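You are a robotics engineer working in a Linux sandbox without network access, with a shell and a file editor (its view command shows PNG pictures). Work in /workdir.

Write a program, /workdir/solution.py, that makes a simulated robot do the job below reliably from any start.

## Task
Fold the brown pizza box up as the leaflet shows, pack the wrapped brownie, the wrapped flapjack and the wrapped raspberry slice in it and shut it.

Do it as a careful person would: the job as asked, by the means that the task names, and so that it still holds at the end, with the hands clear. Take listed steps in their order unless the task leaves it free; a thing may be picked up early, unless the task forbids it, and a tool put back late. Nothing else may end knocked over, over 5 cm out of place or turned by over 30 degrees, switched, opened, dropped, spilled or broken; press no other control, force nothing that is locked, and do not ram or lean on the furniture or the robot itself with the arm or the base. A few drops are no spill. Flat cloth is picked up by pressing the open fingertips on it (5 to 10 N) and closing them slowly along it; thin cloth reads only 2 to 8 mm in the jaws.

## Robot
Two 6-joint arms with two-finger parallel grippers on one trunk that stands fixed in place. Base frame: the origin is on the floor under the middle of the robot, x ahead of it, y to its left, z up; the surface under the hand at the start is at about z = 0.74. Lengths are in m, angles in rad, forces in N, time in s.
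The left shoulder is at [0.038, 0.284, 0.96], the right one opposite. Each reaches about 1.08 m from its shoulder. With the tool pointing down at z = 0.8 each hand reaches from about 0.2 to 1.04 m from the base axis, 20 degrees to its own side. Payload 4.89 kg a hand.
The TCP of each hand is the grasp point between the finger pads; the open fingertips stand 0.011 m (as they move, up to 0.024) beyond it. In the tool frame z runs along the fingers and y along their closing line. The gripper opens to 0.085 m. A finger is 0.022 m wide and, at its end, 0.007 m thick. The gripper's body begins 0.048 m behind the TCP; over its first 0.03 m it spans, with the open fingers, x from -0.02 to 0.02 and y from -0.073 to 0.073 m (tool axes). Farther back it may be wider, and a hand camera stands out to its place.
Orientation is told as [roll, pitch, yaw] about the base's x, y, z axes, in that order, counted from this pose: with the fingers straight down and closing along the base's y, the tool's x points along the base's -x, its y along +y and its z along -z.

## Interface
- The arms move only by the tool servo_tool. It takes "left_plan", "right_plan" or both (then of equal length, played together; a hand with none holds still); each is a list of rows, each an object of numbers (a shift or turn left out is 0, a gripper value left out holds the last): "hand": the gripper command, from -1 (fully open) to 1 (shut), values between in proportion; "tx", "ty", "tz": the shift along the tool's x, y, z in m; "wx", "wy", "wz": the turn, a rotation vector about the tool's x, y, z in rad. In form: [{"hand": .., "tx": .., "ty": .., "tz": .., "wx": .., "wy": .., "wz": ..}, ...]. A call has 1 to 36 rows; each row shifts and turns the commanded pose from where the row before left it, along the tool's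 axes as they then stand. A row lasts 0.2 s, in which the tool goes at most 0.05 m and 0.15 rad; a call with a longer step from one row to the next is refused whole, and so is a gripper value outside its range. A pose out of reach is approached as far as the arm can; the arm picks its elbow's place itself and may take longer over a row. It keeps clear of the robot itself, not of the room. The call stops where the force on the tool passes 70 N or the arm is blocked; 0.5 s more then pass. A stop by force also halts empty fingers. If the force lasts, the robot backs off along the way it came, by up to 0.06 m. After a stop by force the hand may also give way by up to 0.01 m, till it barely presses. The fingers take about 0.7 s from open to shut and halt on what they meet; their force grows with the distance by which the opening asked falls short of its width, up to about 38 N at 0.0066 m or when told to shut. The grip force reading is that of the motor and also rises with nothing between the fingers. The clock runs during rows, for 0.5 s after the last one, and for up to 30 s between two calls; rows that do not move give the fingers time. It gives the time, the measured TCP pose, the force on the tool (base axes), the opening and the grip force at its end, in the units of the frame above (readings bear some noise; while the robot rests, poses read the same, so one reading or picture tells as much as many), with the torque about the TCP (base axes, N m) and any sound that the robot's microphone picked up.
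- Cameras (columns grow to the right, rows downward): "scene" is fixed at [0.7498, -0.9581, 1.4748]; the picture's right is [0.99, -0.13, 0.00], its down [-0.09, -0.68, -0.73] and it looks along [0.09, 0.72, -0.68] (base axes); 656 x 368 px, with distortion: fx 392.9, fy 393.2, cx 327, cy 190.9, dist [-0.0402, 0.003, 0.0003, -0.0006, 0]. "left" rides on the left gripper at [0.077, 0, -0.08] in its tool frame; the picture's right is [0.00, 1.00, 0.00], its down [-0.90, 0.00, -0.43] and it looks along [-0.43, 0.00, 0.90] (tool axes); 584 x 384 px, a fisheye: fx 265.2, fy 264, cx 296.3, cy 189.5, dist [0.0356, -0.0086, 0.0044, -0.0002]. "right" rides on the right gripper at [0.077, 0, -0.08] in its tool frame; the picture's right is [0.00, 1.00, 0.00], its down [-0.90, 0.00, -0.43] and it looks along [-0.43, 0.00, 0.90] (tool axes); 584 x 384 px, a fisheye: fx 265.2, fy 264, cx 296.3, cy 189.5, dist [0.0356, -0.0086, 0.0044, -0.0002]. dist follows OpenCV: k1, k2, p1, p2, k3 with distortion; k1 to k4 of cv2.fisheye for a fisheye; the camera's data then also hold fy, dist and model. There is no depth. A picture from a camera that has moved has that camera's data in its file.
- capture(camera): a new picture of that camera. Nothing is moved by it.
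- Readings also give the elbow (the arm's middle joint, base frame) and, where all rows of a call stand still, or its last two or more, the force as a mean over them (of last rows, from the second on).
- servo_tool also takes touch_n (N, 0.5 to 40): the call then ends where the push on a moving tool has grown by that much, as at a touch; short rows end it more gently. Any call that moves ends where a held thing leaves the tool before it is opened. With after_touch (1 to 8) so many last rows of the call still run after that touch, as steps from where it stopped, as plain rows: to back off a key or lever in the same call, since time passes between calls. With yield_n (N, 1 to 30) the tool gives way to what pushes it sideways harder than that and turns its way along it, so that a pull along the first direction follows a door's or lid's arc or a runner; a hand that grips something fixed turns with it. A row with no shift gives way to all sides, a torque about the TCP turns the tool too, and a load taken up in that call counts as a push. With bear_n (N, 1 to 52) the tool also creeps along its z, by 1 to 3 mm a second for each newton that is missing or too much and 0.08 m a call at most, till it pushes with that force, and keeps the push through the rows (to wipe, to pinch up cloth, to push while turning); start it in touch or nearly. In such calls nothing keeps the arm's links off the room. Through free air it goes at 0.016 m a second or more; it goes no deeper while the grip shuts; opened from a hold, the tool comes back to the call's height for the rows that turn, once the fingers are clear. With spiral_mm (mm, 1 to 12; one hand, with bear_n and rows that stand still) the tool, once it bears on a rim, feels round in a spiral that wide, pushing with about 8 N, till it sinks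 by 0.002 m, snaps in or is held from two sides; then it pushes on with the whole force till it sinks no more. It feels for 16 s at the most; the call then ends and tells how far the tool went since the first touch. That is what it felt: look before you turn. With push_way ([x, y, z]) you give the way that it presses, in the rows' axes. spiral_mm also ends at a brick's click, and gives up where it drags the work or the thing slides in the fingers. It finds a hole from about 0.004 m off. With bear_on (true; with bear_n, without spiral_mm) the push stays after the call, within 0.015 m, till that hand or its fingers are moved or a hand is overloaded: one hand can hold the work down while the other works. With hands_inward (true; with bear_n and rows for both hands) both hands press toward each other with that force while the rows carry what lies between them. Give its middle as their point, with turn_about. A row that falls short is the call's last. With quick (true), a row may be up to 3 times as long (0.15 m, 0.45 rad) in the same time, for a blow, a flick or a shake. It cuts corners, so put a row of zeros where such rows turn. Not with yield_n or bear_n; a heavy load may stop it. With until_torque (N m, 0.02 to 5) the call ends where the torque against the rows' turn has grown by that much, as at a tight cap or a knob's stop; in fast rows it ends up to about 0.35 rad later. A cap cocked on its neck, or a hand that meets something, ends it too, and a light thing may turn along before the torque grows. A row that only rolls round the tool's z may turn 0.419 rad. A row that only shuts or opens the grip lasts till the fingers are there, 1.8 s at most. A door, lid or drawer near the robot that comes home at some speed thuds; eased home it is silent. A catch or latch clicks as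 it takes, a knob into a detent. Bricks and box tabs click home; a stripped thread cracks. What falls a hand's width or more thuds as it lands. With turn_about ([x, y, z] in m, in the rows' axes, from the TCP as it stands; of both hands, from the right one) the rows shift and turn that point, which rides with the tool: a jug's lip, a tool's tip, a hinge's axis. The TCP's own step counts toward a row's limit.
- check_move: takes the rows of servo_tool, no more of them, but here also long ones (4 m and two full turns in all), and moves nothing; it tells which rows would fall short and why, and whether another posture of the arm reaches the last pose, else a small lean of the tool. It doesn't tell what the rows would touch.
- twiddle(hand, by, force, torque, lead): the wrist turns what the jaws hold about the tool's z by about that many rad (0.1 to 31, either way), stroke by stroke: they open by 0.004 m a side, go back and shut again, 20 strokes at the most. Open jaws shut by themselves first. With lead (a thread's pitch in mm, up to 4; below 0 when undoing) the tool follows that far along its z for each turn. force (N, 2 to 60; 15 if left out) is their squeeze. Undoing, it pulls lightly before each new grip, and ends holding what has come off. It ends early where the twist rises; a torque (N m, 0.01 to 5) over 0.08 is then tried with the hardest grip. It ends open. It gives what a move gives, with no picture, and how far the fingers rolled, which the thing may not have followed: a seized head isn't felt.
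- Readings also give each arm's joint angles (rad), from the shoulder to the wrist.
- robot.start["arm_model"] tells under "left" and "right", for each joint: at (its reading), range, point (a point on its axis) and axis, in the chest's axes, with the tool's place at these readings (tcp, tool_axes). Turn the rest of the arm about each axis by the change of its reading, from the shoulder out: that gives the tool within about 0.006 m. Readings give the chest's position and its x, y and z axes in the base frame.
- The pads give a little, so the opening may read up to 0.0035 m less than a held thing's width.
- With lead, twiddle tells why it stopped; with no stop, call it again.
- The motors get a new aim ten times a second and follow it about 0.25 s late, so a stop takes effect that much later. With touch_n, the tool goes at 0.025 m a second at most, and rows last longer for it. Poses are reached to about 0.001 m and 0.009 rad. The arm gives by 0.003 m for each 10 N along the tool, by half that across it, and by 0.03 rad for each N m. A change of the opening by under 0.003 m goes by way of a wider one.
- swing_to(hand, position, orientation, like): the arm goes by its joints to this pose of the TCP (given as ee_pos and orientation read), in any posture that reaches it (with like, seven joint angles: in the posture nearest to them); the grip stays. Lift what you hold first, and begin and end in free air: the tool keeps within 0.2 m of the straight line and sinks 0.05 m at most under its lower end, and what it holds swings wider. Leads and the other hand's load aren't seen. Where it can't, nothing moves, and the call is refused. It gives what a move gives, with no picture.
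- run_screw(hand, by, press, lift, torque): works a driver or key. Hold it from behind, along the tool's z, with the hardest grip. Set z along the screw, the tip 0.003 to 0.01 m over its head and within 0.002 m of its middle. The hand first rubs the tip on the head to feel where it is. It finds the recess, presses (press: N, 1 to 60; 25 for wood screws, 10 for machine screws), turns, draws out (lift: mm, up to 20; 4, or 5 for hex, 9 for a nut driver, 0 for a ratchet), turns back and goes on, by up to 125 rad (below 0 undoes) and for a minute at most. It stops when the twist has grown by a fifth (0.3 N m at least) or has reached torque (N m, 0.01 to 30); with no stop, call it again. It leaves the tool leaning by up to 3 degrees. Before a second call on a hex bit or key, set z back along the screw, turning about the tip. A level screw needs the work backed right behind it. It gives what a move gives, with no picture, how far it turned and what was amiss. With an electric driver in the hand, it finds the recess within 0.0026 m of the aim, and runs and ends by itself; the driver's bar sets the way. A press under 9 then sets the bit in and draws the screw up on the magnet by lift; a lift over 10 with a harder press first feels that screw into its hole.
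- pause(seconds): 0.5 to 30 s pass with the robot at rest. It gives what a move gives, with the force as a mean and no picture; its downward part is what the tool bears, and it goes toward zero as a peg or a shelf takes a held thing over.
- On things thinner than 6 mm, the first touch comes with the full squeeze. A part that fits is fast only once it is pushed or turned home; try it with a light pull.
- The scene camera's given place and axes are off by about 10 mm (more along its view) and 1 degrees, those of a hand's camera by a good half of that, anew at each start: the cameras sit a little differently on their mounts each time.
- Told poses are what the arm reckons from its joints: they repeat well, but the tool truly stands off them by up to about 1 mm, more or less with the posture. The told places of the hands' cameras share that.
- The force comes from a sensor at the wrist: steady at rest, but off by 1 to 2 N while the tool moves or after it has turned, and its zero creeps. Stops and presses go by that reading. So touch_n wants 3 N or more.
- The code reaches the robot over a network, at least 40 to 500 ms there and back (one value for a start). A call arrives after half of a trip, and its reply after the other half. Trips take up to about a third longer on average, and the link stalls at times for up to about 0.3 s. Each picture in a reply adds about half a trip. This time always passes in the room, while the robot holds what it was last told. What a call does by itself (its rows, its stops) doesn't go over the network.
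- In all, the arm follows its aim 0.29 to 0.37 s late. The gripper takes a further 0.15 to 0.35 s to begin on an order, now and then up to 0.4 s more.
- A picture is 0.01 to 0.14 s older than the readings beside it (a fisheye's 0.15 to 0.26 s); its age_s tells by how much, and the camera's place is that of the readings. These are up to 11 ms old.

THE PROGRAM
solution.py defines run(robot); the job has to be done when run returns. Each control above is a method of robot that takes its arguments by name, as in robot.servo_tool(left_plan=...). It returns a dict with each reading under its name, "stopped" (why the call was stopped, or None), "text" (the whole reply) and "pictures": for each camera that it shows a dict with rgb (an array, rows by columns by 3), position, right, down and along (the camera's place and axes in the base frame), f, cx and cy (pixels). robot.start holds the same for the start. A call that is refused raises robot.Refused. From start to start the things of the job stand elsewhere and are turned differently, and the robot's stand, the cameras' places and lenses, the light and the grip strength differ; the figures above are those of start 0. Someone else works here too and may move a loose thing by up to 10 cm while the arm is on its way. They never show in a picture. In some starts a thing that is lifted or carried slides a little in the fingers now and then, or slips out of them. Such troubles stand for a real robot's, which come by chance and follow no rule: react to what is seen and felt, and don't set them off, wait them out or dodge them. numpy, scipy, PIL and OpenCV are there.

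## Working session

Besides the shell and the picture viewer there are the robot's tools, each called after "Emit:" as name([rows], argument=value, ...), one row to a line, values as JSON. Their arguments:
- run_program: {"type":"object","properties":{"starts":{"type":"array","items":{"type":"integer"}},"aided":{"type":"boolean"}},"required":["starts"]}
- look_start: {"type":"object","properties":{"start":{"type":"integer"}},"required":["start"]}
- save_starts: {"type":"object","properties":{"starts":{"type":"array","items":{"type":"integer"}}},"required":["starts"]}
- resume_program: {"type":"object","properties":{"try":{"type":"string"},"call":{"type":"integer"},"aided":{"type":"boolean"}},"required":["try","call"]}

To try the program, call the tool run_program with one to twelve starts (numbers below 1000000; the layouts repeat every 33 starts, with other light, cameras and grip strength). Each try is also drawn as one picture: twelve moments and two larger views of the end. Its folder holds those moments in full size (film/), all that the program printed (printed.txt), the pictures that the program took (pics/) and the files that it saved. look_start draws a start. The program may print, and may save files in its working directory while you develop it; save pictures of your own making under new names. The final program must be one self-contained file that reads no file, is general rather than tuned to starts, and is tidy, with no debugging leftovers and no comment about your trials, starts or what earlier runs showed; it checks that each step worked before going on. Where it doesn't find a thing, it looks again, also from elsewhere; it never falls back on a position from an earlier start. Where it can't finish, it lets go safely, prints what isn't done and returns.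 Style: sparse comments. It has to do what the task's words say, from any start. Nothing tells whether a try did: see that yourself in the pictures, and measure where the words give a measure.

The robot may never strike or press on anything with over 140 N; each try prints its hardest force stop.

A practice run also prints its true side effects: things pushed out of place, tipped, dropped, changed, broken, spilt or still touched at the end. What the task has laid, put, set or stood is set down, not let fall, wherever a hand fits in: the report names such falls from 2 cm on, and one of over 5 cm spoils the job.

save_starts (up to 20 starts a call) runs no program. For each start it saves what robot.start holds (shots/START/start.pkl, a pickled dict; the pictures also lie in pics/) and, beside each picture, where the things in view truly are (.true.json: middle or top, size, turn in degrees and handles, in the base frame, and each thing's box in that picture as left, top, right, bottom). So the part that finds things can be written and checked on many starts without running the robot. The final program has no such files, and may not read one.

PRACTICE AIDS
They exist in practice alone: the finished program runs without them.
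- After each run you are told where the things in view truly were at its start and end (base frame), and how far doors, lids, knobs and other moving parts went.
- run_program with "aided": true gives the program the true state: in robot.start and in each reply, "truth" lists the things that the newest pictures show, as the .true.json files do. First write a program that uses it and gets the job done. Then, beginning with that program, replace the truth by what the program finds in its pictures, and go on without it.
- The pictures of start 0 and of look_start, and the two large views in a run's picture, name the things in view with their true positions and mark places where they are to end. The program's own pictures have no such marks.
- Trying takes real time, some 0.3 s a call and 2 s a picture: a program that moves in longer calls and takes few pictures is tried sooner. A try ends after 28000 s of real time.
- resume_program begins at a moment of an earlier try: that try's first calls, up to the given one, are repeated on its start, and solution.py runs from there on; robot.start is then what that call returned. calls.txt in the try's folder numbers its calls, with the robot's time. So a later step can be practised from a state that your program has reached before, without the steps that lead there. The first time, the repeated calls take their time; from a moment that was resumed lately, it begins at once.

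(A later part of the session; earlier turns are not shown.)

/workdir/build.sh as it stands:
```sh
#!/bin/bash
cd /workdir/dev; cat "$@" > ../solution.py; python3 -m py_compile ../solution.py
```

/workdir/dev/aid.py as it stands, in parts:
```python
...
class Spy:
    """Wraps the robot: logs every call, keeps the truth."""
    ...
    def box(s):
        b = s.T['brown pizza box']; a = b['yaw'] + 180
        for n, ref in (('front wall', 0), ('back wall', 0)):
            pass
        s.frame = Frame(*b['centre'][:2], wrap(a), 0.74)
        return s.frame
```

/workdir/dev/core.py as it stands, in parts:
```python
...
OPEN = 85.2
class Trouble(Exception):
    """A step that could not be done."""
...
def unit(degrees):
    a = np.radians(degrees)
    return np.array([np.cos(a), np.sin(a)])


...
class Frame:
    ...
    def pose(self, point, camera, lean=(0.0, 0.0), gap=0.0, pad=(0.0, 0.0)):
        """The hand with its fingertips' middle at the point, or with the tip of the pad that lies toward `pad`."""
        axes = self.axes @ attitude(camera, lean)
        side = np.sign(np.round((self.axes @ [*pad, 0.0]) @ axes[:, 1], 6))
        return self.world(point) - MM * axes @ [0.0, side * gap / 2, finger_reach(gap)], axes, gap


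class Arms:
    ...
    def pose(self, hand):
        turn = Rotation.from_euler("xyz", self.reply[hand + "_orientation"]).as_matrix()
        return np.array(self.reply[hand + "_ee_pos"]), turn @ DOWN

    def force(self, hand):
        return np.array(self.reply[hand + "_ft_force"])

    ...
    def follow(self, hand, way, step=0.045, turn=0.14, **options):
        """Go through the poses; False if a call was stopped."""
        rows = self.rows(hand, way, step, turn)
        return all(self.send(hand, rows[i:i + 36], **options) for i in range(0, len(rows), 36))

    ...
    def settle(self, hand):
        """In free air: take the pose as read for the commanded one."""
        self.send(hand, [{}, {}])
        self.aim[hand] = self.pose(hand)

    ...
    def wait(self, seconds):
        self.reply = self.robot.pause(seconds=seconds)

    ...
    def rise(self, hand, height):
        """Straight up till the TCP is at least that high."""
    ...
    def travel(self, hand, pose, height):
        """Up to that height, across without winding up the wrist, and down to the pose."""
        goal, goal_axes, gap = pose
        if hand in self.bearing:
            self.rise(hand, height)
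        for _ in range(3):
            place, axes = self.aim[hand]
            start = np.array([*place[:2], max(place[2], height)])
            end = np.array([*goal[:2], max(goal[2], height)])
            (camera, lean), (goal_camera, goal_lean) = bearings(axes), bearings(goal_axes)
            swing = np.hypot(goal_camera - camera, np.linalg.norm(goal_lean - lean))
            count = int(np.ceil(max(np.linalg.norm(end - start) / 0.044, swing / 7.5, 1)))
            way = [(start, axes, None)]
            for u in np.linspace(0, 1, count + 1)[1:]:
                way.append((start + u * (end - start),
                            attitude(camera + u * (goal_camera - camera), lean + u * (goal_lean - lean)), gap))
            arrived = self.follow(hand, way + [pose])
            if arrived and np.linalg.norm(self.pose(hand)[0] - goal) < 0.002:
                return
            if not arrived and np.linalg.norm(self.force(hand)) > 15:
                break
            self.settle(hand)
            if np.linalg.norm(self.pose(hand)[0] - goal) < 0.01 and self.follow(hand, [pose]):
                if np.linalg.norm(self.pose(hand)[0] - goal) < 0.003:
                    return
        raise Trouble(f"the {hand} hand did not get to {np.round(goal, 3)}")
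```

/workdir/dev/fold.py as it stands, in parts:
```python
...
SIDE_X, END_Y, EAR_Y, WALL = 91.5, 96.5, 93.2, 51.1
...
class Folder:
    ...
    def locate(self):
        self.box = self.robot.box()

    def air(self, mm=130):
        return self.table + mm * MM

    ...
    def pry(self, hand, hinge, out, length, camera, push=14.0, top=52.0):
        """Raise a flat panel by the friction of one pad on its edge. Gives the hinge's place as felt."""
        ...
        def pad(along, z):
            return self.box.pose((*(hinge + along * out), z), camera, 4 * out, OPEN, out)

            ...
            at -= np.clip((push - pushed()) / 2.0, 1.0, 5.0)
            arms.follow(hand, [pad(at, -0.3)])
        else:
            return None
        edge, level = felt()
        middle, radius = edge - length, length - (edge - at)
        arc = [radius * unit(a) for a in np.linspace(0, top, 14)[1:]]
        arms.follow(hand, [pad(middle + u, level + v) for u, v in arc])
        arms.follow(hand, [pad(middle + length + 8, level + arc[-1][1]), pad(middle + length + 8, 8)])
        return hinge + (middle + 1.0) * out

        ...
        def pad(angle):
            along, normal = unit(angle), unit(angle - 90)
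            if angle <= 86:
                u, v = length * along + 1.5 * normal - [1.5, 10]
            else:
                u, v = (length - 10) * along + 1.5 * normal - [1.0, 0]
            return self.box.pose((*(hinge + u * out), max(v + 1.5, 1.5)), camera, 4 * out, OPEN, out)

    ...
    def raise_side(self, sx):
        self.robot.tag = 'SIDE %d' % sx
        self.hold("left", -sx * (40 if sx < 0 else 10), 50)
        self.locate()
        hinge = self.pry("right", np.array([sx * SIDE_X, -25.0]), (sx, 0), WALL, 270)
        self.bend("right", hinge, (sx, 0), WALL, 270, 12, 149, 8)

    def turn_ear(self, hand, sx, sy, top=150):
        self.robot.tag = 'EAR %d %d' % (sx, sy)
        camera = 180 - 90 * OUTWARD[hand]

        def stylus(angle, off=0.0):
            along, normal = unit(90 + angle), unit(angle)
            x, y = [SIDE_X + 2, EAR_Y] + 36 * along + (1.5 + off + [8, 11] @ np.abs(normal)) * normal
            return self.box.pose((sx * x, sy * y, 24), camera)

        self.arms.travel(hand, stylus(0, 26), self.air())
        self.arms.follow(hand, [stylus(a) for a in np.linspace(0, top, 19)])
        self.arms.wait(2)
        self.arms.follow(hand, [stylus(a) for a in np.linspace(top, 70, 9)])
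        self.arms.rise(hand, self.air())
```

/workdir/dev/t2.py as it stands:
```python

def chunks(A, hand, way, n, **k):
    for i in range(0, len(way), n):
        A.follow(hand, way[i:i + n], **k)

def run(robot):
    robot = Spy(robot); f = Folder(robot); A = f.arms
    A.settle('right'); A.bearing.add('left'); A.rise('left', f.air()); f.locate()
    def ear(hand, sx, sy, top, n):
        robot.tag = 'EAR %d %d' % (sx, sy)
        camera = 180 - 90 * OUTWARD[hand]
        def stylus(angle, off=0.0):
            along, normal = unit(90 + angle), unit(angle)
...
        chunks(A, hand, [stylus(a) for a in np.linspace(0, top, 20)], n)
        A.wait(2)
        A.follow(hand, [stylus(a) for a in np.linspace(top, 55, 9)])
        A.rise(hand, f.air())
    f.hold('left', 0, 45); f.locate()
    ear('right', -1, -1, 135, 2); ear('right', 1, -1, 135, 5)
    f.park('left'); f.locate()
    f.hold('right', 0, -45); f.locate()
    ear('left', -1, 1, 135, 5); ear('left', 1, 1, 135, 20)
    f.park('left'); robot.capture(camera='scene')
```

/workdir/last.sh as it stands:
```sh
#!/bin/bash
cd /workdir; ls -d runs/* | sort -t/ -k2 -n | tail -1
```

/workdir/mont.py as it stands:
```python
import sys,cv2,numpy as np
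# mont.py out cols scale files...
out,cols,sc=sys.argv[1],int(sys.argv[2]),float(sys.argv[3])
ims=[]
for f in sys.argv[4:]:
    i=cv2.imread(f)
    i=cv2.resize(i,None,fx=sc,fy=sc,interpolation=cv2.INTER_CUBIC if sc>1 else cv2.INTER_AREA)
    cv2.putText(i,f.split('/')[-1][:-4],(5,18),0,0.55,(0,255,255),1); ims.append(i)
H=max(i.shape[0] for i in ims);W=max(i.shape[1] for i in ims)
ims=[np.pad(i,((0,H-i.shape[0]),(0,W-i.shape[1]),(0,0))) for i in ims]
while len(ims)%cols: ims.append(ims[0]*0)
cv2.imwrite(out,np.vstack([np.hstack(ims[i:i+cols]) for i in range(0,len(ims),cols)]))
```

```bash
cd /workdir && python3 - <<'EOF'
s=open('/workdir/dev/t2.py').read()
s=s.replace('''            x, y = [SIDE_X, EAR_Y] + 40 * along + (1.5 + off + [8, 11] @ np.abs(normal)) * normal
            return f.box.pose((sx * x, sy * y, 6), camera)''','''            x, y = [SIDE_X, EAR_Y] + 38 * along + (1.5 + off + [11, 7] @ np.abs(normal)) * normal
            return f.box.pose((sx * x, sy * y, 10), 180, normal * [8 * sx, 24 * sy])''')
s=s.replace(", gap=50, newtons=35","")
s=s.replace("stylus(0, 22)","stylus(0, 16)")
open('/workdir/dev/t2.py','w').write(s)
EOF
./build.sh core.py aid.py fold.py t2.py
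```

```text
(no output)
```

Emit:
resume_program(try="016_start22", call=49, aided=true)

```text
start 22: the program crashed; ended at 225 s after 48 calls; force stops 0; side effects: bake box is still touched; picture: runs/018_start22/film.png
truly, at the start (base frame, m): brown pizza box middle [0.745, -0.111, 0.741], turned -179.0 degrees; wrapped brownie middle [0.742, 0.171, 0.751], turned -93.0 degrees; brown pizza box inside top [0.745, -0.113, 0.743], turned -179.0 degrees; wrapped flapjack middle [0.827, 0.169, 0.751], turned 63.0 degrees; wrapped raspberry slice middle [0.949, -0.035, 0.751], turned -70.0 degrees; brown pizza box right back ear middle [0.631, -0.236, 0.741], turned to 0.0 degrees (shut 90.0, open 0.0); brown pizza box back wall middle [0.748, -0.233, 0.741], turned to -0.0 degrees (shut 90.0, open 0.0); brown pizza box right lid wing middle [0.644, -0.356, 0.741], turned to 0.0 degrees (shut 90.0, open 0.0); brown pizza box right side middle [0.628, -0.114, 0.741], turned to 0.0 degrees (shut 90.0, open 0.0); brown pizza box inner wall middle [0.741, 0.068, 0.741], turned to 0.0 degrees (shut 90.0, open 0.0); brown pizza box lid middle [0.751, -0.35, 0.741], turned to 0.0 degrees (shut 90.0, open 0.0); brown pizza box right front ear middle [0.625, 0.009, 0.741], turned to -0.0 degrees (shut 90.0, open 0.0); brown pizza box wall top middle [0.742, 0.04, 0.741], turned to -0.0 degrees (shut 90.0, open 0.0); brown pizza box front wall middle [0.742, 0.011, 0.741], turned to -0.0 degrees (shut 90.0, open 0.0); brown pizza box left back ear middle [0.865, -0.23, 0.741], turned to 0.0 degrees (shut 90.0, open 0.0); brown pizza box left lid wing middle [0.858, -0.351, 0.741], turned to 0.0 degrees (shut 90.0, open 0.0)
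truly, at the end (base frame, m): brown pizza box middle [0.758, -0.072, 0.741], turned -179.0 degrees; wrapped brownie middle [0.72, 0.289, 0.751], turned 90.0 degrees; brown pizza box inside top [0.758, -0.074, 0.743], turned -179.0 degrees; wrapped flapjack middle [0.8, 0.29, 0.751], turned -90.0 degrees; wrapped raspberry slice middle [0.949, -0.035, 0.751], turned -70.0 degrees; brown pizza box back wall middle [0.759, -0.194, 0.741], turned to 0.3 degrees (shut 90.0, open 0.0); brown pizza box left back ear middle [0.828, -0.173, 0.771], turned to 70.9 degrees (shut 90.0, open 0.0); brown pizza box right back ear middle [0.69, -0.175, 0.771], turned to 71.9 degrees (shut 90.0, open 0.0); brown pizza box left front ear middle [0.852, 0.052, 0.767], turned to -0.9 degrees (shut 90.0, open 0.0); brown pizza box left side middle [0.853, -0.071, 0.767], turned to 80.5 degrees (shut 90.0, open 0.0); brown pizza box right side middle [0.662, -0.073, 0.767], turned to 80.4 degrees (shut 90.0, open 0.0); brown pizza box right front ear middle [0.688, 0.029, 0.771], turned to 73.5 degrees (shut 90.0, open 0.0); brown pizza box front wall middle [0.756, 0.05, 0.742], turned to 0.1 degrees (shut 90.0, open 0.0); brown pizza box wall top middle [0.755, 0.079, 0.742], turned to -0.0 degrees (shut 90.0, open 0.0); brown pizza box inner wall middle [0.755, 0.108, 0.742], turned to -0.0 degrees (shut 90.0, open 0.0); brown pizza box lid middle [0.761, -0.311, 0.742], turned to -0.2 degrees (shut 90.0, open 0.0)
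truly, parts that move: brown pizza box right back ear turns from 90 (shut) to 0 (open) degrees: 0 at the start, -0.7 to 128.1 on the way, 71.9 at the end; brown pizza box back wall turns from 90 (shut) to 0 (open) degrees: -0 at the start, -0 to 0.3 on the way, 0.3 at the end; brown pizza box right lid wing turns from 90 (shut) to 0 (open) degrees: 0 at the start, 0 to 0 on the way, 0 at the end; brown pizza box right side turns from 90 (shut) to 0 (open) degrees: 0 at the start, 0 to 84.5 on the way, 80.4 at the end; brown pizza box inner wall turns from 90 (shut) to 0 (open) degrees: 0 at the start, 0 to 0 on the way, -0 at the end; brown pizza box lid turns from 90 (shut) to 0 (open) degrees: 0 at the start, -0.2 to 0 on the way, -0.2 at the end; brown pizza box right front ear turns from 90 (shut) to 0 (open) degrees: -0 at the start, -0.8 to 131 on the way, 73.5 at the end; brown pizza box wall top turns from 90 (shut) to 0 (open) degrees: -0 at the start, -0 to -0 on the way, -0 at the end
Traceback (most recent call last):
  File "solution.py", line 368, in run
    ear('left', -1, 1, 135, 5); ear('left', 1, 1, 135, 20)
                                ~~~^^^^^^^^^^^^^^^^^^^^^^^
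  File "solution.py", line 359, in ear
    A.travel(hand, stylus(0, 16), f.air())
    ~~~~~~~~^^^^^^^^^^^^^^^^^^^^^^^^^^^^^^
  File "solution.py", line 187, in travel
    raise Trouble(f"the {hand} hand did not get to {np.round(goal, 3)}")
<run_path>.Trouble: the left hand did not get to [0.9 0.1 0.8]
```

```bash
cd /workdir && cat $(./last.sh)/log.txt | cut -c1-200
```

```text
#1 135s R(619.7,-359.5,959.8) F(0,0,0) w85
#2 136s L(741.4,-20.4,835.8) F(0,-3,1) w85
#3 138s L(741.6,-20.6,836.2) F(1,-3,1) w85
#4 139s L(-0.1,45.0,18.6) F(1,-3,1) w85
#5 140s L(0.2,45.4,7.5) F(0,-3,1) w85
#6 142s L(0.4,45.1,5.4) F(-11,1,46) w86
#7 145s EAR -1 -1 R(-120.1,-132.4,9.1) F(-0,0,0) w0
#8 146s R(-100.2,-134.2,9.5) F(-1,1,-0) w0 box=(756,-72,741)-179/t0 RBE=7 RS=84
#9 148s R(-91.6,-135.2,9.3) F(-2,1,0) w0 RBE=20
#10 150s R(-81.7,-133.3,8.8) F(-1,0,0) w0 RBE=33
#11 152s R(-71.8,-129.8,8.5) F(-2,1,1) w0 RBE=46
#12 153s R(-63.1,-122.6,8.9) F(-1,0,1) w0 RBE=61
#13 154s R(-56.7,-113.3,8.6) F(-1,0,1) w0 RBE=75
#14 155s R(-53.8,-101.9,8.3) F(-1,1,1) w0 RBE=89
#15 157s R(-51.6,-95.0,8.9) F(-1,0,0) w0 RBE=101 RS=83
#16 158s R(-52.5,-87.2,8.6) F(-1,-0,0) w0 RBE=114
#17 159s R(-54.4,-78.5,9.0) F(0,-1,0) w0 RBE=128 RS=81
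#18 162s
#19 164s R(-68.2,-127.7,8.9) F(-1,2,1) w0 RBE=72 RS=80
#20 166s R(-68.5,-127.2,105.9) F(-1,1,0) w0
#21 169s EAR 1 -1 R(119.6,-132.4,8.9) F(1,-0,0) w0
#22 170s R(86.1,-135.3,8.9) F(1,0,0) w0 LBE=28 LS=85
#23 172s R(62.0,-123.5,8.9) F(1,0,0) w0 LBE=62
#24 174s R(51.8,-99.0,9.2) F(-2,1,1) w0 LBE=95 LS=83
#25 176s R(54.5,-79.0,8.8) F(-1,0,0) w0 LBE=126 LS=82
#26 179s box=(757,-72,741)-179/t0
#27 181s R(67.3,-127.8,9.4) F(-0,1,1) w0 LBE=71 LS=80
#28 183s R(68.3,-127.4,106.5) F(-1,1,1) w0
#29 184s L(-0.4,45.9,136.1) F(1,-3,0) w85
#30 186s L(-0.4,45.8,136.3) F(1,-3,1) w85
#31 189s L(-128.4,433.6,218.8) F(-0,-0,0) w85
#32 194s R(-0.0,-46.5,17.9) F(0,6,-3) w85
#33 196s R(-0.3,-47.4,7.1) F(1,7,-2) w85
#34 198s R(0.5,-47.2,5.6) F(-10,6,45) w86
#35 202s EAR -1 1 L(-119.5,130.6,10.0) F(0,-0,1) w0
#36 204s L(-86.0,132.8,11.2) F(-2,-0,0) w0 RFE=29 RS=82
#37 205s L(-62.9,121.1,10.9) F(-2,-0,1) w0 RFE=63 RS=84
#38 207s L(-52.8,97.0,10.4) F(-1,-0,0) w0 RFE=99 RS=83
#39 209s L(-54.3,76.2,11.2) F(-0,-0,1) w0 RFE=131 RS=82
#40 212s
#41 214s L(-67.5,126.3,10.7) F(-1,-1,1) w0 RFE=74 RS=80
#42 216s L(-68.3,126.2,108.6) F(-1,-1,1) w0
#43 218s EAR 1 1 L(110.1,131.5,106.8) F(-1,-0,-0) w0 left hand out of reach, approached as far as the arm can: row 6 (row 6: joint 3 at its end (1 is at the should
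#44 220s L(109.7,131.5,107.3) F(-1,-1,0) w0
#45 221s L(109.7,131.5,107.3) F(-1,-1,0) w0 left hand out of reach, approached as far as the arm can: row 2 (row 2: joint 3 at its end (1 is at the should
#46 222s L(109.7,131.5,107.3) F(-0,-1,0) w0
#47 223s L(110.0,132.4,106.3) F(-1,-1,0) w0 box=(758,-72,741)-179/t0 left hand out of reach, approached as far as the arm can: row 2 (row 2: joint 3 at its end (1 is at the should
#48 224s L(110.0,132.3,106.4) F(-1,-1,0) w0
```

```bash
cd /workdir && sed -n '88,93p' runs/018_start22/calls.txt | cut -c1-150
python3 - <<'EOF'
s=open('/workdir/dev/fold.py').read()
i=s.index('    def turn_ear')
s=s[:i]+'''    def turn_ear(self, hand, sx, sy, top=140):
        self.robot.tag = 'EAR %d %d' % (sx, sy)

        def stylus(angle, off=0.0):
            along, normal = unit(90 + angle), unit(angle)
            x, y = [SIDE_X, EAR_Y] + 38 * along + (1.5 + off + [11, 7] @ np.abs(normal)) * normal
            return self.box.pose((sx * x, sy * y, 10), 180, normal * [-8 if sx < 0 else 2, 24 * sy])

        self.arms.travel(hand, stylus(0, 16), self.air(95))
        self.arms.follow(hand, [stylus(a) for a in np.linspace(0, top, 20)])
        self.arms.wait(2)
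        self.arms.follow(hand, [stylus(a) for a in np.linspace(top, 55, 9)])
        self.arms.rise(hand, self.air(95))
'''
open('/workdir/dev/fold.py','w').write(s)
s=open('/workdir/dev/core.py').read()
i=s.index('            arrived = self.follow(hand, way + [pose])')
s=s[:i]+'''            if self.follow(hand, way + [pose]):
                miss = np.linalg.norm(self.pose(hand)[0] - goal)
                if 0.0008 < miss < 0.006:
                    self.aim[hand] = self.pose(hand)[0], self.aim[hand][1]
                    self.follow(hand, [pose])
                if np.linalg.norm(self.pose(hand)[0] - goal) < 0.002:
                    return
            elif np.linalg.norm(self.force(hand)) > 15:
                break
            self.settle(hand)
        raise Trouble(f"the {hand} hand did not get to {np.round(goal, 3)}")
'''
open('/workdir/dev/core.py','w').write(s)
EOF
cat > dev/t3.py <<'EOF'

def chunks(A, hand, way, n, **k):
    for i in range(0, len(way), n):
        A.follow(hand, way[i:i + n], **k)

def run(robot):
    robot = Spy(robot); f = Folder(robot); A = f.arms
    A.gap['left'] = 0; A.settle('left'); A.bearing.add('right'); f.locate()
    f.turn_ear('left', 1, 1)
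    f.locate(); robot.tag = 'PRY'
    f.pry('left', np.array([0, 151.0]), (0, 1), 51.0, 180)
    robot.capture(camera='right')
    f.locate(); B = f.box
    def inner(y, z, lean, gap=42):
        return B.pose((0, y + 7, z), 180, (0, lean), gap, (0, -1))
    def outer(y, z, lean, gap=42):
        return B.pose((0, y, z), 180, (0, lean), gap, (0, 1))
    A.travel('left', inner(208, 5, 0), f.air(75))
    path = [(203, 4, 0), (194, 16, 3), (186, 30, 7), (167, 50, 13), (146, 63, 19), (119, 70, 25), (95, 70, 25), (75, 66, 25)]
    for p in path: A.follow('left', [inner(*p)], step=0.01)
    robot.capture(camera='right')
    for p in [(98.5, 42, 25), (98.5, 36, 12), (98.5, 28, 4), (98.5, 16, 0), (98.5, 7, 0)]: A.follow('left', [outer(*p)], step=0.006)
    robot.capture(camera='right')
    for g in (32, 22, 14, 9, 4):
        A.follow('left', [outer(98.5 if g > 5 else 95.5, 7, 0, g)] * 3)
    robot.capture(camera='right')
    A.follow('left', [outer(105, 7, 0, 25)] * 3)
    A.rise('left', f.air()); robot.capture(camera='right'); robot.capture(camera='left')
EOF
./build.sh core.py aid.py fold.py t3.py
```

```text
88 209.1 s servo_tool
89 211.8 s pause
90 214.4 s servo_tool
91 215.8 s servo_tool
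92 218.2 s servo_tool
93 219.6 s servo_tool
```

Emit:
resume_program(try="018_start22", call=91, aided=true)

```text
start 22: the program ran to its end; ended at 274 s after 40 calls; force stops 0; side effects: bake box is still touched; picture: runs/019_start22/film.png
truly, at the start (base frame, m): brown pizza box middle [0.745, -0.111, 0.741], turned -179.0 degrees; wrapped brownie middle [0.742, 0.171, 0.751], turned -93.0 degrees; brown pizza box inside top [0.745, -0.113, 0.743], turned -179.0 degrees; wrapped flapjack middle [0.827, 0.169, 0.751], turned 63.0 degrees; wrapped raspberry slice middle [0.949, -0.035, 0.751], turned -70.0 degrees; brown pizza box right back ear middle [0.631, -0.236, 0.741], turned to 0.0 degrees (shut 90.0, open 0.0); brown pizza box back wall middle [0.748, -0.233, 0.741], turned to -0.0 degrees (shut 90.0, open 0.0); brown pizza box right lid wing middle [0.644, -0.356, 0.741], turned to 0.0 degrees (shut 90.0, open 0.0); brown pizza box right side middle [0.628, -0.114, 0.741], turned to 0.0 degrees (shut 90.0, open 0.0); brown pizza box inner wall middle [0.741, 0.068, 0.741], turned to 0.0 degrees (shut 90.0, open 0.0); brown pizza box lid middle [0.751, -0.35, 0.741], turned to 0.0 degrees (shut 90.0, open 0.0); brown pizza box right front ear middle [0.625, 0.009, 0.741], turned to -0.0 degrees (shut 90.0, open 0.0); brown pizza box wall top middle [0.742, 0.04, 0.741], turned to -0.0 degrees (shut 90.0, open 0.0); brown pizza box front wall middle [0.742, 0.011, 0.741], turned to -0.0 degrees (shut 90.0, open 0.0); brown pizza box left back ear middle [0.865, -0.23, 0.741], turned to 0.0 degrees (shut 90.0, open 0.0); brown pizza box left lid wing middle [0.858, -0.351, 0.741], turned to 0.0 degrees (shut 90.0,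 open 0.0)
truly, at the end (base frame, m): brown pizza box middle [0.758, -0.072, 0.741], turned -179.0 degrees; wrapped brownie middle [0.72, 0.289, 0.751], turned 90.0 degrees; brown pizza box inside top [0.758, -0.074, 0.743], turned -179.0 degrees; wrapped flapjack middle [0.8, 0.29, 0.751], turned -90.0 degrees; wrapped raspberry slice middle [0.949, -0.035, 0.751], turned -70.0 degrees; brown pizza box back wall middle [0.76, -0.195, 0.741], turned to 0.3 degrees (shut 90.0, open 0.0); brown pizza box left back ear middle [0.829, -0.174, 0.771], turned to 70.9 degrees (shut 90.0, open 0.0); brown pizza box right back ear middle [0.691, -0.175, 0.771], turned to 71.8 degrees (shut 90.0, open 0.0); brown pizza box left side middle [0.854, -0.071, 0.767], turned to 80.1 degrees (shut 90.0, open 0.0); brown pizza box right side middle [0.663, -0.074, 0.767], turned to 80.3 degrees (shut 90.0, open 0.0); brown pizza box right front ear middle [0.689, 0.028, 0.771], turned to 73.4 degrees (shut 90.0, open 0.0); brown pizza box left front ear middle [0.825, 0.029, 0.771], turned to 75.1 degrees (shut 90.0, open 0.0); brown pizza box front wall middle [0.757, 0.05, 0.741], turned to -0.0 degrees (shut 90.0, open 0.0); brown pizza box wall top middle [0.756, 0.079, 0.742], turned to 1.5 degrees (shut 90.0, open 0.0); brown pizza box inner wall middle [0.756, 0.106, 0.748], turned to 13.1 degrees (shut 90.0, open 0.0); brown pizza box lid middle [0.762, -0.312, 0.742], turned to -0.3 degrees (shut 90.0, open 0.0)
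truly, parts that move: brown pizza box right back ear turns from 90 (shut) to 0 (open) degrees: 0 at the start, -0.7 to 128.1 on the way, 71.8 at the end; brown pizza box back wall turns from 90 (shut) to 0 (open) degrees: -0 at the start, -0 to 0.3 on the way, 0.3 at the end; brown pizza box right lid wing turns from 90 (shut) to 0 (open) degrees: 0 at the start, 0 to 0 on the way, 0 at the end; brown pizza box right side turns from 90 (shut) to 0 (open) degrees: 0 at the start, 0 to 84.5 on the way, 80.3 at the end; brown pizza box inner wall turns from 90 (shut) to 0 (open) degrees: 0 at the start, 0 to 34.9 on the way, 13.1 at the end; brown pizza box lid turns from 90 (shut) to 0 (open) degrees: 0 at the start, -0.3 to 0 on the way, -0.3 at the end; brown pizza box right front ear turns from 90 (shut) to 0 (open) degrees: -0 at the start, -0.8 to 131 on the way, 73.4 at the end; brown pizza box wall top turns from 90 (shut) to 0 (open) degrees: -0 at the start, -0 to 15 on the way, 1.5 at the end
```

```bash
cd /workdir && cat $(./last.sh)/log.txt | cut -c1-200; python3 mont.py tmp/m.png 3 0.75 $(./last.sh)/p*.png
```

```text
#1 217s L(686.1,53.0,847.9) F(-0,-1,1) w0
#2 220s EAR 1 1 L(120.2,129.8,10.8) F(-0,-0,1) w0
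#3 220s L(121.0,131.4,9.7) F(-0,-1,1) w0
#4 225s L(56.2,74.5,9.8) F(-0,-0,1) w0 box=(758,-72,741)-179/t0 LFE=134 LS=83 RFE=73
#5 228s LS=82
#6 231s L(68.2,126.7,10.1) F(-0,-1,1) w0 LFE=75 LS=80
#7 232s L(68.0,126.4,72.6) F(-1,-1,1) w0
#8 234s PRY L(0.6,167.4,13.3) F(0,-0,1) w85
#9 235s L(-0.2,166.7,12.2) F(0,-0,1) w85
#10 236s L(0.2,166.1,5.7) F(-0,-0,1) w85
#11 238s L(0.4,160.3,2.1) F(1,15,2) w86
#12 241s L(0.7,141.9,40.7) F(-1,12,9) w86 box=(758,-73,741)-179/t0 IW=35 WT=15
#13 242s L(-0.3,168.2,10.2) F(-0,-1,1) w85 IW=12 WT=1 FW=1
#14 0s p014_r
#15 245s L(0.0,236.3,4.4) F(1,1,1) w41 FW=0
#16 246s L(0.0,232.5,3.3) F(-1,3,2) w41
#17 247s L(-0.2,223.5,14.8) F(1,3,1) w42 IW=20 WT=6 FW=1
#18 249s L(0.1,213.9,27.2) F(0,-1,1) w41 IW=13 WT=2 FW=0
#19 250s L(-0.3,194.7,44.8) F(-0,-0,1) w41
#20 252s L(-0.1,173.1,55.8) F(-1,-0,1) w41
#21 253s L(-0.3,145.1,60.2) F(-1,-1,1) w41
#22 254s L(0.1,120.8,60.5) F(-1,-0,1) w41 box=(758,-72,741)-179/t0
#23 256s L(-0.6,100.7,56.8) F(-1,-1,1) w41
#24 0s p024_r
#25 258s L(-0.3,79.4,51.0) F(-1,-1,1) w41
#26 259s L(-0.3,78.5,40.1) F(-0,-1,1) w41
#27 260s L(0.1,77.6,29.0) F(0,-0,1) w41
#28 262s L(-0.0,77.4,15.7) F(0,-1,1) w41
#29 263s L(-0.2,77.3,6.7) F(1,-0,1) w41
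#30 0s p030_r
#31 264s L(-0.5,82.6,6.7) F(1,-1,1) w32
#32 266s L(-0.4,88.0,7.0) F(0,-1,1) w22
#33 267s L(-0.3,91.6,6.6) F(0,-1,1) w14
#34 269s L(-0.1,94.1,6.6) F(0,-1,1) w10
#35 270s L(0.2,93.6,6.7) F(0,-0,1) w4
#36 0s p036_r
#37 272s L(-0.1,92.5,7.0) F(1,-0,0) w25
#38 274s L(-0.2,92.7,105.7) F(0,-0,1) w25
#39 0s p039_r
#40 0s p040_l
```

```bash
cd /workdir && python3 - <<'EOF'
s=open('/workdir/dev/fold.py').read()
s=s.replace('''        arms.follow(hand, [pad(middle + length + 8, level + arc[-1][1]), pad(middle + length + 8, 8)])
''','')
s=s.replace('''WALL, 270, 12, 149, 8)''','''WALL, 270, 52, 149, 8)''')
open('/workdir/dev/fold.py','w').write(s)
EOF
cat > dev/t3.py <<'EOF'

def run(robot):
    robot = Spy(robot); f = Folder(robot); A = f.arms
    A.gap['left'] = 0; A.settle('left'); A.bearing.add('right'); f.locate()
    robot.tag = 'PRY'
    f.pry('left', np.array([0, 151.0]), (0, 1), 51.0, 180)
    f.locate(); B = f.box
    def inner(y, z, lean, gap=42):
        return B.pose((0, y + 7, z), 180, (0, lean), gap, (0, -1))
    def outer(y, z, lean, gap=42):
        return B.pose((0, y, z), 180, (0, lean), gap, (0, 1))
    for p in [(170, 46), (155, 54), (138, 60), (118, 65), (98, 66), (82, 64)]: A.follow('left', [outer(*p, 4, OPEN)], step=0.01)
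    A.wait(2)
    robot.capture(camera='right')
    A.follow('left', [outer(*p, 4, OPEN) for p in [(110, 85), (150, 105)]])
    A.follow('left', [inner(185, 110, 25), inner(185, 56, 25)])
    robot.capture(camera='right')
    path = [(146, 60, 25), (119, 66, 25), (95, 68, 25), (75, 66, 25)]
    for p in path: A.follow('left', [inner(*p)], step=0.01)
    robot.capture(camera='right')
    for p in [(98.5, 42, 25), (98.5, 36, 12), (98.5, 28, 4), (98.5, 16, 0), (98.5, 7, 0)]: A.follow('left', [outer(*p)], step=0.006)
    robot.capture(camera='right')
    for g in (32, 22, 14, 9, 4):
        A.follow('left', [outer(98.5 if g > 5 else 95.5, 7, 0, g)] * 3)
    robot.capture(camera='right')
    A.follow('left', [outer(105, 7, 0, 25)] * 3)
    A.rise('left', f.air()); robot.capture(camera='right'); robot.capture(camera='left')
EOF
./build.sh core.py aid.py fold.py t3.py; tail -42 runs/019_start22/calls.txt | head -12
```

```text
90 214.4 s servo_tool
91 215.8 s servo_tool
92 217.1 s servo_tool
93 219.5 s servo_tool
94 220.5 s servo_tool
95 225.4 s servo_tool
96 228.1 s pause
97 230.7 s servo_tool
98 231.9 s servo_tool
99 234.2 s servo_tool
100 235.2 s servo_tool
101 236.2 s servo_tool
```

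Emit:
resume_program(try="019_start22", call=98, aided=true)

```text
start 22: the program ran to its end; ended at 280 s after 37 calls; force stops 0; side effects: bake box is still touched; picture: runs/020_start22/film.png
truly, at the start (base frame, m): brown pizza box middle [0.745, -0.111, 0.741], turned -179.0 degrees; wrapped brownie middle [0.742, 0.171, 0.751], turned -93.0 degrees; brown pizza box inside top [0.745, -0.113, 0.743], turned -179.0 degrees; wrapped flapjack middle [0.827, 0.169, 0.751], turned 63.0 degrees; wrapped raspberry slice middle [0.949, -0.035, 0.751], turned -70.0 degrees; brown pizza box right back ear middle [0.631, -0.236, 0.741], turned to 0.0 degrees (shut 90.0, open 0.0); brown pizza box back wall middle [0.748, -0.233, 0.741], turned to -0.0 degrees (shut 90.0, open 0.0); brown pizza box right lid wing middle [0.644, -0.356, 0.741], turned to 0.0 degrees (shut 90.0, open 0.0); brown pizza box right side middle [0.628, -0.114, 0.741], turned to 0.0 degrees (shut 90.0, open 0.0); brown pizza box inner wall middle [0.741, 0.068, 0.741], turned to 0.0 degrees (shut 90.0, open 0.0); brown pizza box lid middle [0.751, -0.35, 0.741], turned to 0.0 degrees (shut 90.0, open 0.0); brown pizza box right front ear middle [0.625, 0.009, 0.741], turned to -0.0 degrees (shut 90.0, open 0.0); brown pizza box wall top middle [0.742, 0.04, 0.741], turned to -0.0 degrees (shut 90.0, open 0.0); brown pizza box front wall middle [0.742, 0.011, 0.741], turned to -0.0 degrees (shut 90.0, open 0.0); brown pizza box left back ear middle [0.865, -0.23, 0.741], turned to 0.0 degrees (shut 90.0, open 0.0); brown pizza box left lid wing middle [0.858, -0.351, 0.741], turned to 0.0 degrees (shut 90.0, open 0.0)
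truly, at the end (base frame, m): brown pizza box middle [0.759, -0.072, 0.741], turned -179.0 degrees; wrapped brownie middle [0.72, 0.289, 0.751], turned 90.0 degrees; brown pizza box inside top [0.759, -0.074, 0.743], turned -179.0 degrees; wrapped flapjack middle [0.8, 0.29, 0.751], turned -90.0 degrees; wrapped raspberry slice middle [0.949, -0.035, 0.751], turned -70.0 degrees; brown pizza box back wall middle [0.76, -0.195, 0.741], turned to 0.3 degrees (shut 90.0, open 0.0); brown pizza box left back ear middle [0.829, -0.174, 0.771], turned to 70.8 degrees (shut 90.0, open 0.0); brown pizza box right back ear middle [0.691, -0.175, 0.771], turned to 71.8 degrees (shut 90.0, open 0.0); brown pizza box left side middle [0.854, -0.071, 0.767], turned to 80.1 degrees (shut 90.0, open 0.0); brown pizza box right side middle [0.663, -0.074, 0.767], turned to 80.3 degrees (shut 90.0, open 0.0); brown pizza box right front ear middle [0.689, 0.028, 0.771], turned to 73.4 degrees (shut 90.0, open 0.0); brown pizza box left front ear middle [0.825, 0.029, 0.771], turned to 75.1 degrees (shut 90.0, open 0.0); brown pizza box front wall middle [0.757, 0.05, 0.741], turned to -0.0 degrees (shut 90.0, open 0.0); brown pizza box wall top middle [0.756, 0.079, 0.742], turned to 1.2 degrees (shut 90.0, open 0.0); brown pizza box inner wall middle [0.756, 0.105, 0.751], turned to 21.9 degrees (shut 90.0, open 0.0); brown pizza box lid middle [0.762, -0.312, 0.742], turned to -0.3 degrees (shut 90.0, open 0.0)
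truly, parts that move: brown pizza box right back ear turns from 90 (shut) to 0 (open) degrees: 0 at the start, 0 to 71.9 on the way, 71.8 at the end; brown pizza box back wall turns from 90 (shut) to 0 (open) degrees: -0 at the start, -0 to 0.3 on the way, 0.3 at the end; brown pizza box right lid wing turns from 90 (shut) to 0 (open) degrees: 0 at the start, 0 to 0 on the way, 0 at the end; brown pizza box right side turns from 90 (shut) to 0 (open) degrees: 0 at the start, 0 to 80.4 on the way, 80.3 at the end; brown pizza box inner wall turns from 90 (shut) to 0 (open) degrees: 0 at the start, 0 to 51.5 on the way, 21.9 at the end; brown pizza box lid turns from 90 (shut) to 0 (open) degrees: 0 at the start, -0.3 to 0 on the way, -0.3 at the end; brown pizza box right front ear turns from 90 (shut) to 0 (open) degrees: -0 at the start, -0 to 73.5 on the way, 73.4 at the end; brown pizza box wall top turns from 90 (shut) to 0 (open) degrees: -0 at the start, -0 to 15.5 on the way, 1.2 at the end
```

```bash
cd /workdir && cat $(./last.sh)/log.txt | cut -c1-200; python3 mont.py tmp/m.png 3 0.75 $(./last.sh)/p*.png
```

```text
#1 233s L(822.7,55.8,812.3) F(-1,-1,0) w0
#2 235s PRY L(0.2,166.8,13.3) F(-0,-0,1) w85
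#3 236s L(0.9,166.1,6.1) F(0,-1,1) w85
#4 238s L(1.0,160.5,2.5) F(0,14,2) w86
#5 241s L(1.3,141.6,41.3) F(-1,11,9) w86 IW=35 WT=16
#6 243s L(0.8,129.1,49.9) F(1,5,5) w85 IW=52 WT=15
#7 244s L(0.3,112.2,56.2) F(-0,0,0) w85 WT=1 IW=22
#8 245s L(0.3,95.8,62.8) F(-0,-0,1) w85
#9 246s L(-0.2,75.4,68.0) F(0,-0,0) w85
#10 248s L(0.7,55.4,69.2) F(0,-0,1) w85
#11 249s L(0.3,40.0,66.8) F(0,-1,1) w85
#12 252s
#13 0s p013_r
#14 253s L(1.0,108.1,108.0) F(0,-1,1) w85
#15 255s L(0.5,211.0,47.5) F(-0,-1,2) w41
#16 0s p016_r
#17 257s L(0.1,171.8,50.8) F(-1,-1,1) w41
#18 259s L(0.6,144.4,56.6) F(-0,-1,1) w41
#19 260s L(0.9,121.1,58.8) F(-1,-1,1) w41
#20 261s L(0.6,100.7,57.6) F(-1,-1,1) w41
#21 0s p021_r
#22 263s L(1.0,79.3,50.7) F(-1,-1,1) w41
#23 265s L(0.6,77.8,40.6) F(0,-1,1) w41
#24 266s L(0.3,77.6,29.4) F(-0,-1,1) w41
#25 267s L(0.6,77.5,15.7) F(0,-1,1) w41
#26 268s L(0.2,77.2,7.0) F(0,-1,1) w41
#27 0s p027_r
#28 270s L(0.4,82.6,6.8) F(0,-1,0) w32
#29 272s L(0.3,87.4,7.2) F(0,-0,0) w22
#30 273s L(1.0,91.6,6.7) F(0,-1,1) w14
#31 274s L(0.7,93.4,6.3) F(0,-1,1) w10
#32 276s L(1.1,93.6,6.3) F(1,-0,0) w4 box=(759,-72,741)-179/t0
#33 0s p033_r
#34 278s L(0.5,92.3,7.0) F(1,-1,1) w25
#35 279s L(0.5,92.8,105.6) F(0,-0,1) w25
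#36 0s p036_r
#37 0s p037_l
```

View /workdir/tmp/m.png

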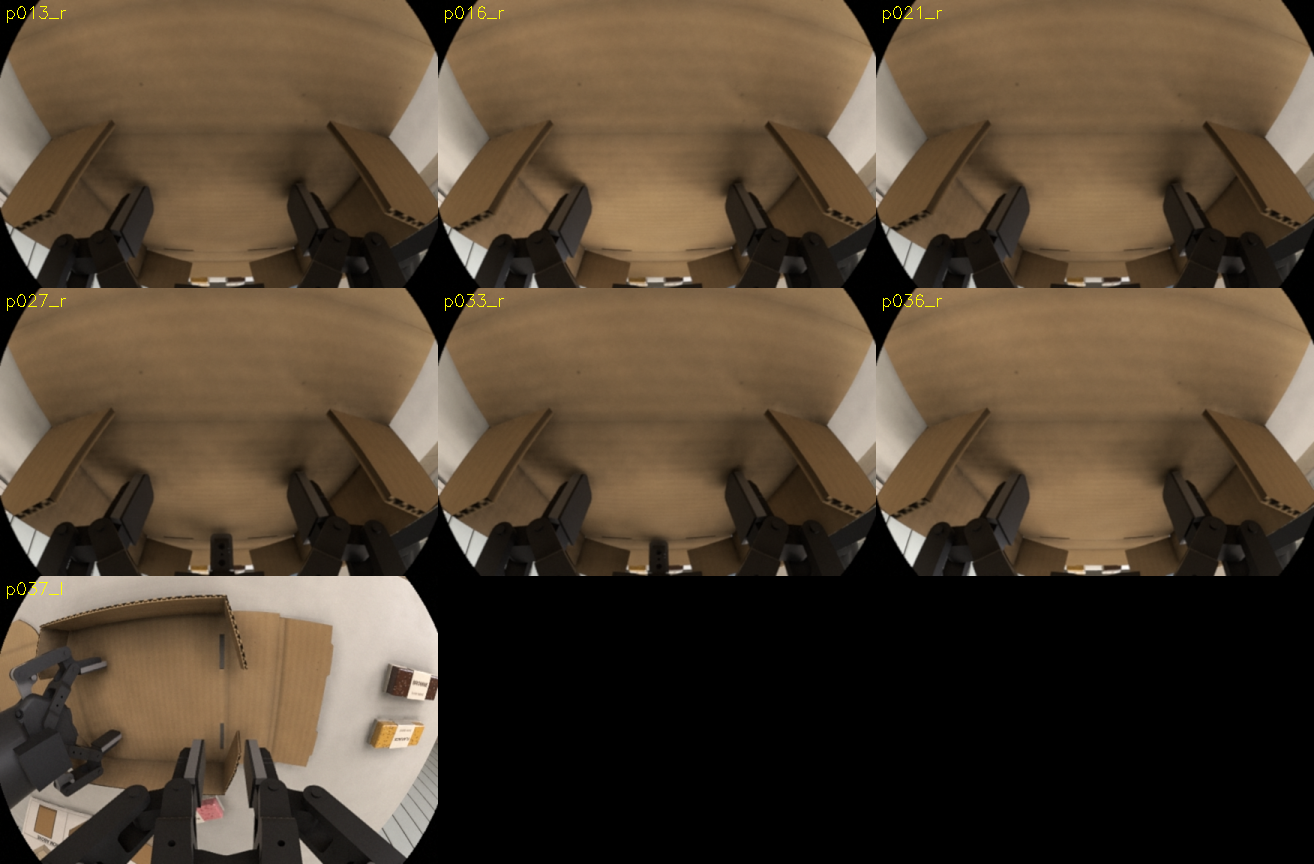

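```bash
cd /workdir && sed -i 's/\[(170, 46), (155, 54), (138, 60), (118, 65), (98, 66), (82, 64)\]/[(172, 38), (160, 38), (150, 44), (140, 51), (120, 62), (98, 68), (80, 66)]/' dev/t3.py && sed -i "s/capture(camera='right')/capture(camera='left')/" dev/t3.py && ./build.sh core.py aid.py fold.py t3.py
```

```text
(no output)
```

Emit:
resume_program(try="019_start22", call=98, aided=true)

```text
start 22: the program ran to its end; ended at 289 s after 39 calls; force stops 0; side effects: bake box is still touched; picture: runs/021_start22/film.png
truly, at the start (base frame, m): brown pizza box middle [0.745, -0.111, 0.741], turned -179.0 degrees; wrapped brownie middle [0.742, 0.171, 0.751], turned -93.0 degrees; brown pizza box inside top [0.745, -0.113, 0.743], turned -179.0 degrees; wrapped flapjack middle [0.827, 0.169, 0.751], turned 63.0 degrees; wrapped raspberry slice middle [0.949, -0.035, 0.751], turned -70.0 degrees; brown pizza box right back ear middle [0.631, -0.236, 0.741], turned to 0.0 degrees (shut 90.0, open 0.0); brown pizza box back wall middle [0.748, -0.233, 0.741], turned to -0.0 degrees (shut 90.0, open 0.0); brown pizza box right lid wing middle [0.644, -0.356, 0.741], turned to 0.0 degrees (shut 90.0, open 0.0); brown pizza box right side middle [0.628, -0.114, 0.741], turned to 0.0 degrees (shut 90.0, open 0.0); brown pizza box inner wall middle [0.741, 0.068, 0.741], turned to 0.0 degrees (shut 90.0, open 0.0); brown pizza box lid middle [0.751, -0.35, 0.741], turned to 0.0 degrees (shut 90.0, open 0.0); brown pizza box right front ear middle [0.625, 0.009, 0.741], turned to -0.0 degrees (shut 90.0, open 0.0); brown pizza box wall top middle [0.742, 0.04, 0.741], turned to -0.0 degrees (shut 90.0, open 0.0); brown pizza box front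 wall middle [0.742, 0.011, 0.741], turned to -0.0 degrees (shut 90.0, open 0.0); brown pizza box left back ear middle [0.865, -0.23, 0.741], turned to 0.0 degrees (shut 90.0, open 0.0); brown pizza box left lid wing middle [0.858, -0.351, 0.741], turned to 0.0 degrees (shut 90.0, open 0.0)
truly, at the end (base frame, m): brown pizza box middle [0.759, -0.072, 0.741], turned -179.0 degrees; wrapped brownie middle [0.72, 0.289, 0.751], turned 90.0 degrees; brown pizza box inside top [0.759, -0.074, 0.743], turned -179.0 degrees; wrapped flapjack middle [0.8, 0.29, 0.751], turned -90.0 degrees; wrapped raspberry slice middle [0.949, -0.035, 0.751], turned -70.0 degrees; brown pizza box inner wall middle [0.757, 0.061, 0.805], turned to 58.9 degrees (shut 90.0, open 0.0); brown pizza box back wall middle [0.76, -0.195, 0.742], turned to 0.5 degrees (shut 90.0, open 0.0); brown pizza box wall top middle [0.757, 0.065, 0.778], turned to 3.2 degrees (shut 90.0, open 0.0); brown pizza box front wall middle [0.757, 0.044, 0.759], turned to 41.5 degrees (shut 90.0, open 0.0); brown pizza box left back ear middle [0.829, -0.174, 0.77], turned to 70.8 degrees (shut 90.0, open 0.0); brown pizza box right back ear middle [0.692, -0.175, 0.77], turned to 71.8 degrees (shut 90.0, open 0.0); brown pizza box right front ear middle [0.69, 0.026, 0.771], turned to 77.7 degrees (shut 90.0, open 0.0); brown pizza box left front ear middle [0.824, 0.028, 0.771], turned to 77.6 degrees (shut 90.0, open 0.0); brown pizza box left side middle [0.854, -0.071, 0.767], turned to 81.9 degrees (shut 90.0, open 0.0); brown pizza box right side middle [0.664, -0.074, 0.767], turned to 82.0 degrees (shut 90.0, open 0.0); brown pizza box lid middle [0.762, -0.312, 0.742], turned to -0.5 degrees (shut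 90.0, open 0.0)
truly, parts that move: brown pizza box right back ear turns from 90 (shut) to 0 (open) degrees: 0 at the start, 0 to 71.8 on the way, 71.8 at the end; brown pizza box back wall turns from 90 (shut) to 0 (open) degrees: -0 at the start, -0 to 0.5 on the way, 0.5 at the end; brown pizza box right lid wing turns from 90 (shut) to 0 (open) degrees: 0 at the start, 0 to 0 on the way, 0 at the end; brown pizza box right side turns from 90 (shut) to 0 (open) degrees: 0 at the start, 0 to 82.3 on the way, 82 at the end; brown pizza box inner wall turns from 90 (shut) to 0 (open) degrees: 0 at the start, 0 to 101.1 on the way, 58.9 at the end; brown pizza box lid turns from 90 (shut) to 0 (open) degrees: 0 at the start, -0.5 to 0 on the way, -0.5 at the end; brown pizza box right front ear turns from 90 (shut) to 0 (open) degrees: -0 at the start, -0 to 100.1 on the way, 77.7 at the end; brown pizza box wall top turns from 90 (shut) to 0 (open) degrees: -0 at the start, -0 to 15.6 on the way, 3.2 at the end
```

```bash
cd /workdir && cat $(./last.sh)/log.txt | cut -c1-200; python3 mont.py tmp/m.png 3 0.75 $(./last.sh)/p*.png
```

```text
#1 233s L(822.7,55.8,812.3) F(-1,-1,0) w0
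#2 235s PRY L(0.2,166.8,13.3) F(-0,-0,1) w85
#3 236s L(0.9,166.1,6.1) F(0,-1,1) w85
#4 238s L(1.0,160.5,2.5) F(0,14,2) w86
#5 241s L(1.4,142.2,40.8) F(-1,11,8) w86 IW=34 WT=16
#6 242s L(1.2,133.5,46.4) F(0,10,12) w86 IW=50 WT=12
#7 244s L(0.7,118.0,44.6) F(1,1,3) w86 box=(758,-73,741)-179/t0 IW=78 WT=9
#8 245s L(0.6,108.5,47.1) F(-1,3,1) w85 IW=76 FW=8 WT=12
#9 246s L(0.6,98.3,53.4) F(1,3,0) w85 IW=80 FW=16 WT=13
#10 248s L(0.1,78.1,64.9) F(1,3,1) w85 IW=83 FW=34
#11 249s L(0.2,56.2,71.9) F(0,2,2) w85 IW=84 WT=12 FW=50 LFE=78 RFE=77 LS=78 RS=77
#12 250s L(0.7,37.9,70.0) F(0,2,3) w85 IW=86 FW=64 LFE=82 RFE=82 LS=77 RS=76
#13 253s
#14 0s p014_l
#15 254s L(0.6,107.5,107.3) F(0,-1,1) w85 IW=49 WT=3 FW=33 RFE=73 LFE=75
#16 256s L(0.8,211.1,46.6) F(-1,-1,1) w41
#17 0s p017_l
#18 258s L(0.7,172.1,50.8) F(-0,-1,1) w41 IW=50 WT=4 FW=35
#19 260s L(0.7,145.0,57.7) F(-1,1,2) w41 IW=64 WT=6 FW=49 RFE=75 LFE=76 LS=76
#20 261s L(0.4,121.8,59.3) F(-0,1,3) w41 WT=8 IW=71 FW=65 RFE=82 LFE=82 RS=75
#21 262s L(0.7,101.3,58.0) F(1,1,4) w41 IW=72 FW=81 RFE=87 LFE=87
#22 0s p022_l
#23 264s L(0.6,79.6,54.2) F(-0,1,8) w42 WT=9 IW=71 FW=92 RFE=100 LFE=99 LS=77 RS=76
#24 266s L(0.5,76.5,51.4) F(-3,-2,21) w46 box=(758,-72,741)-179/t0 IW=82 WT=5 FW=91 RFE=98 LFE=97 RS=77
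#25 268s L(2.2,79.0,36.5) F(0,5,14) w46 box=(758,-73,741)-179/t0 IW=84 WT=7 FW=92 LFE=99 RFE=99 LS=78 RS=78
#26 270s L(2.0,81.7,22.5) F(-1,11,14) w46 WT=9 IW=82 LS=79 RS=79
#27 271s L(2.3,82.1,19.5) F(-2,12,24) w46 WT=7 IW=87 LFE=98 RFE=98
#28 0s p028_l box=(759,-73,741)-179/t0 IW=88
#29 273s L(2.3,83.5,18.8) F(-0,4,21) w46 FW=89 IW=90 LFE=95 RFE=95 LS=80 RS=80
#30 275s L(2.7,85.9,18.5) F(2,-1,18) w45 FW=87 IW=94 LFE=91 RFE=91
#31 277s L(2.3,87.9,17.9) F(3,-7,17) w44 FW=85 IW=97 LFE=88 RFE=88 LS=81 RS=81
#32 278s L(2.2,88.6,17.9) F(5,-12,14) w43 IW=98
#33 284s L(2.5,90.0,17.4) F(2,-6,17) w43 box=(759,-72,741)-179/t0 FW=84 IW=100 LS=82 RS=82
#34 0s p034_l
#35 286s L(2.5,90.1,17.3) F(4,-5,17) w43 IW=101
#36 287s L(1.1,92.7,56.4) F(-4,4,24) w28 IW=97 WT=12 FW=60 RFE=84 LFE=84 stopped in row 3 (left hand): the held thing left the tool; the commanded pose is now the measured one
#37 288s L(1.2,92.1,77.3) F(0,-0,1) w25 IW=73 WT=5 FW=42 LFE=78 RFE=78 stopped in row 2 (left hand): the held thing left the tool; the commanded pose is now the measured one
#38 0s p038_l IW=60 WT=3
#39 0s p039_l IW=59
```

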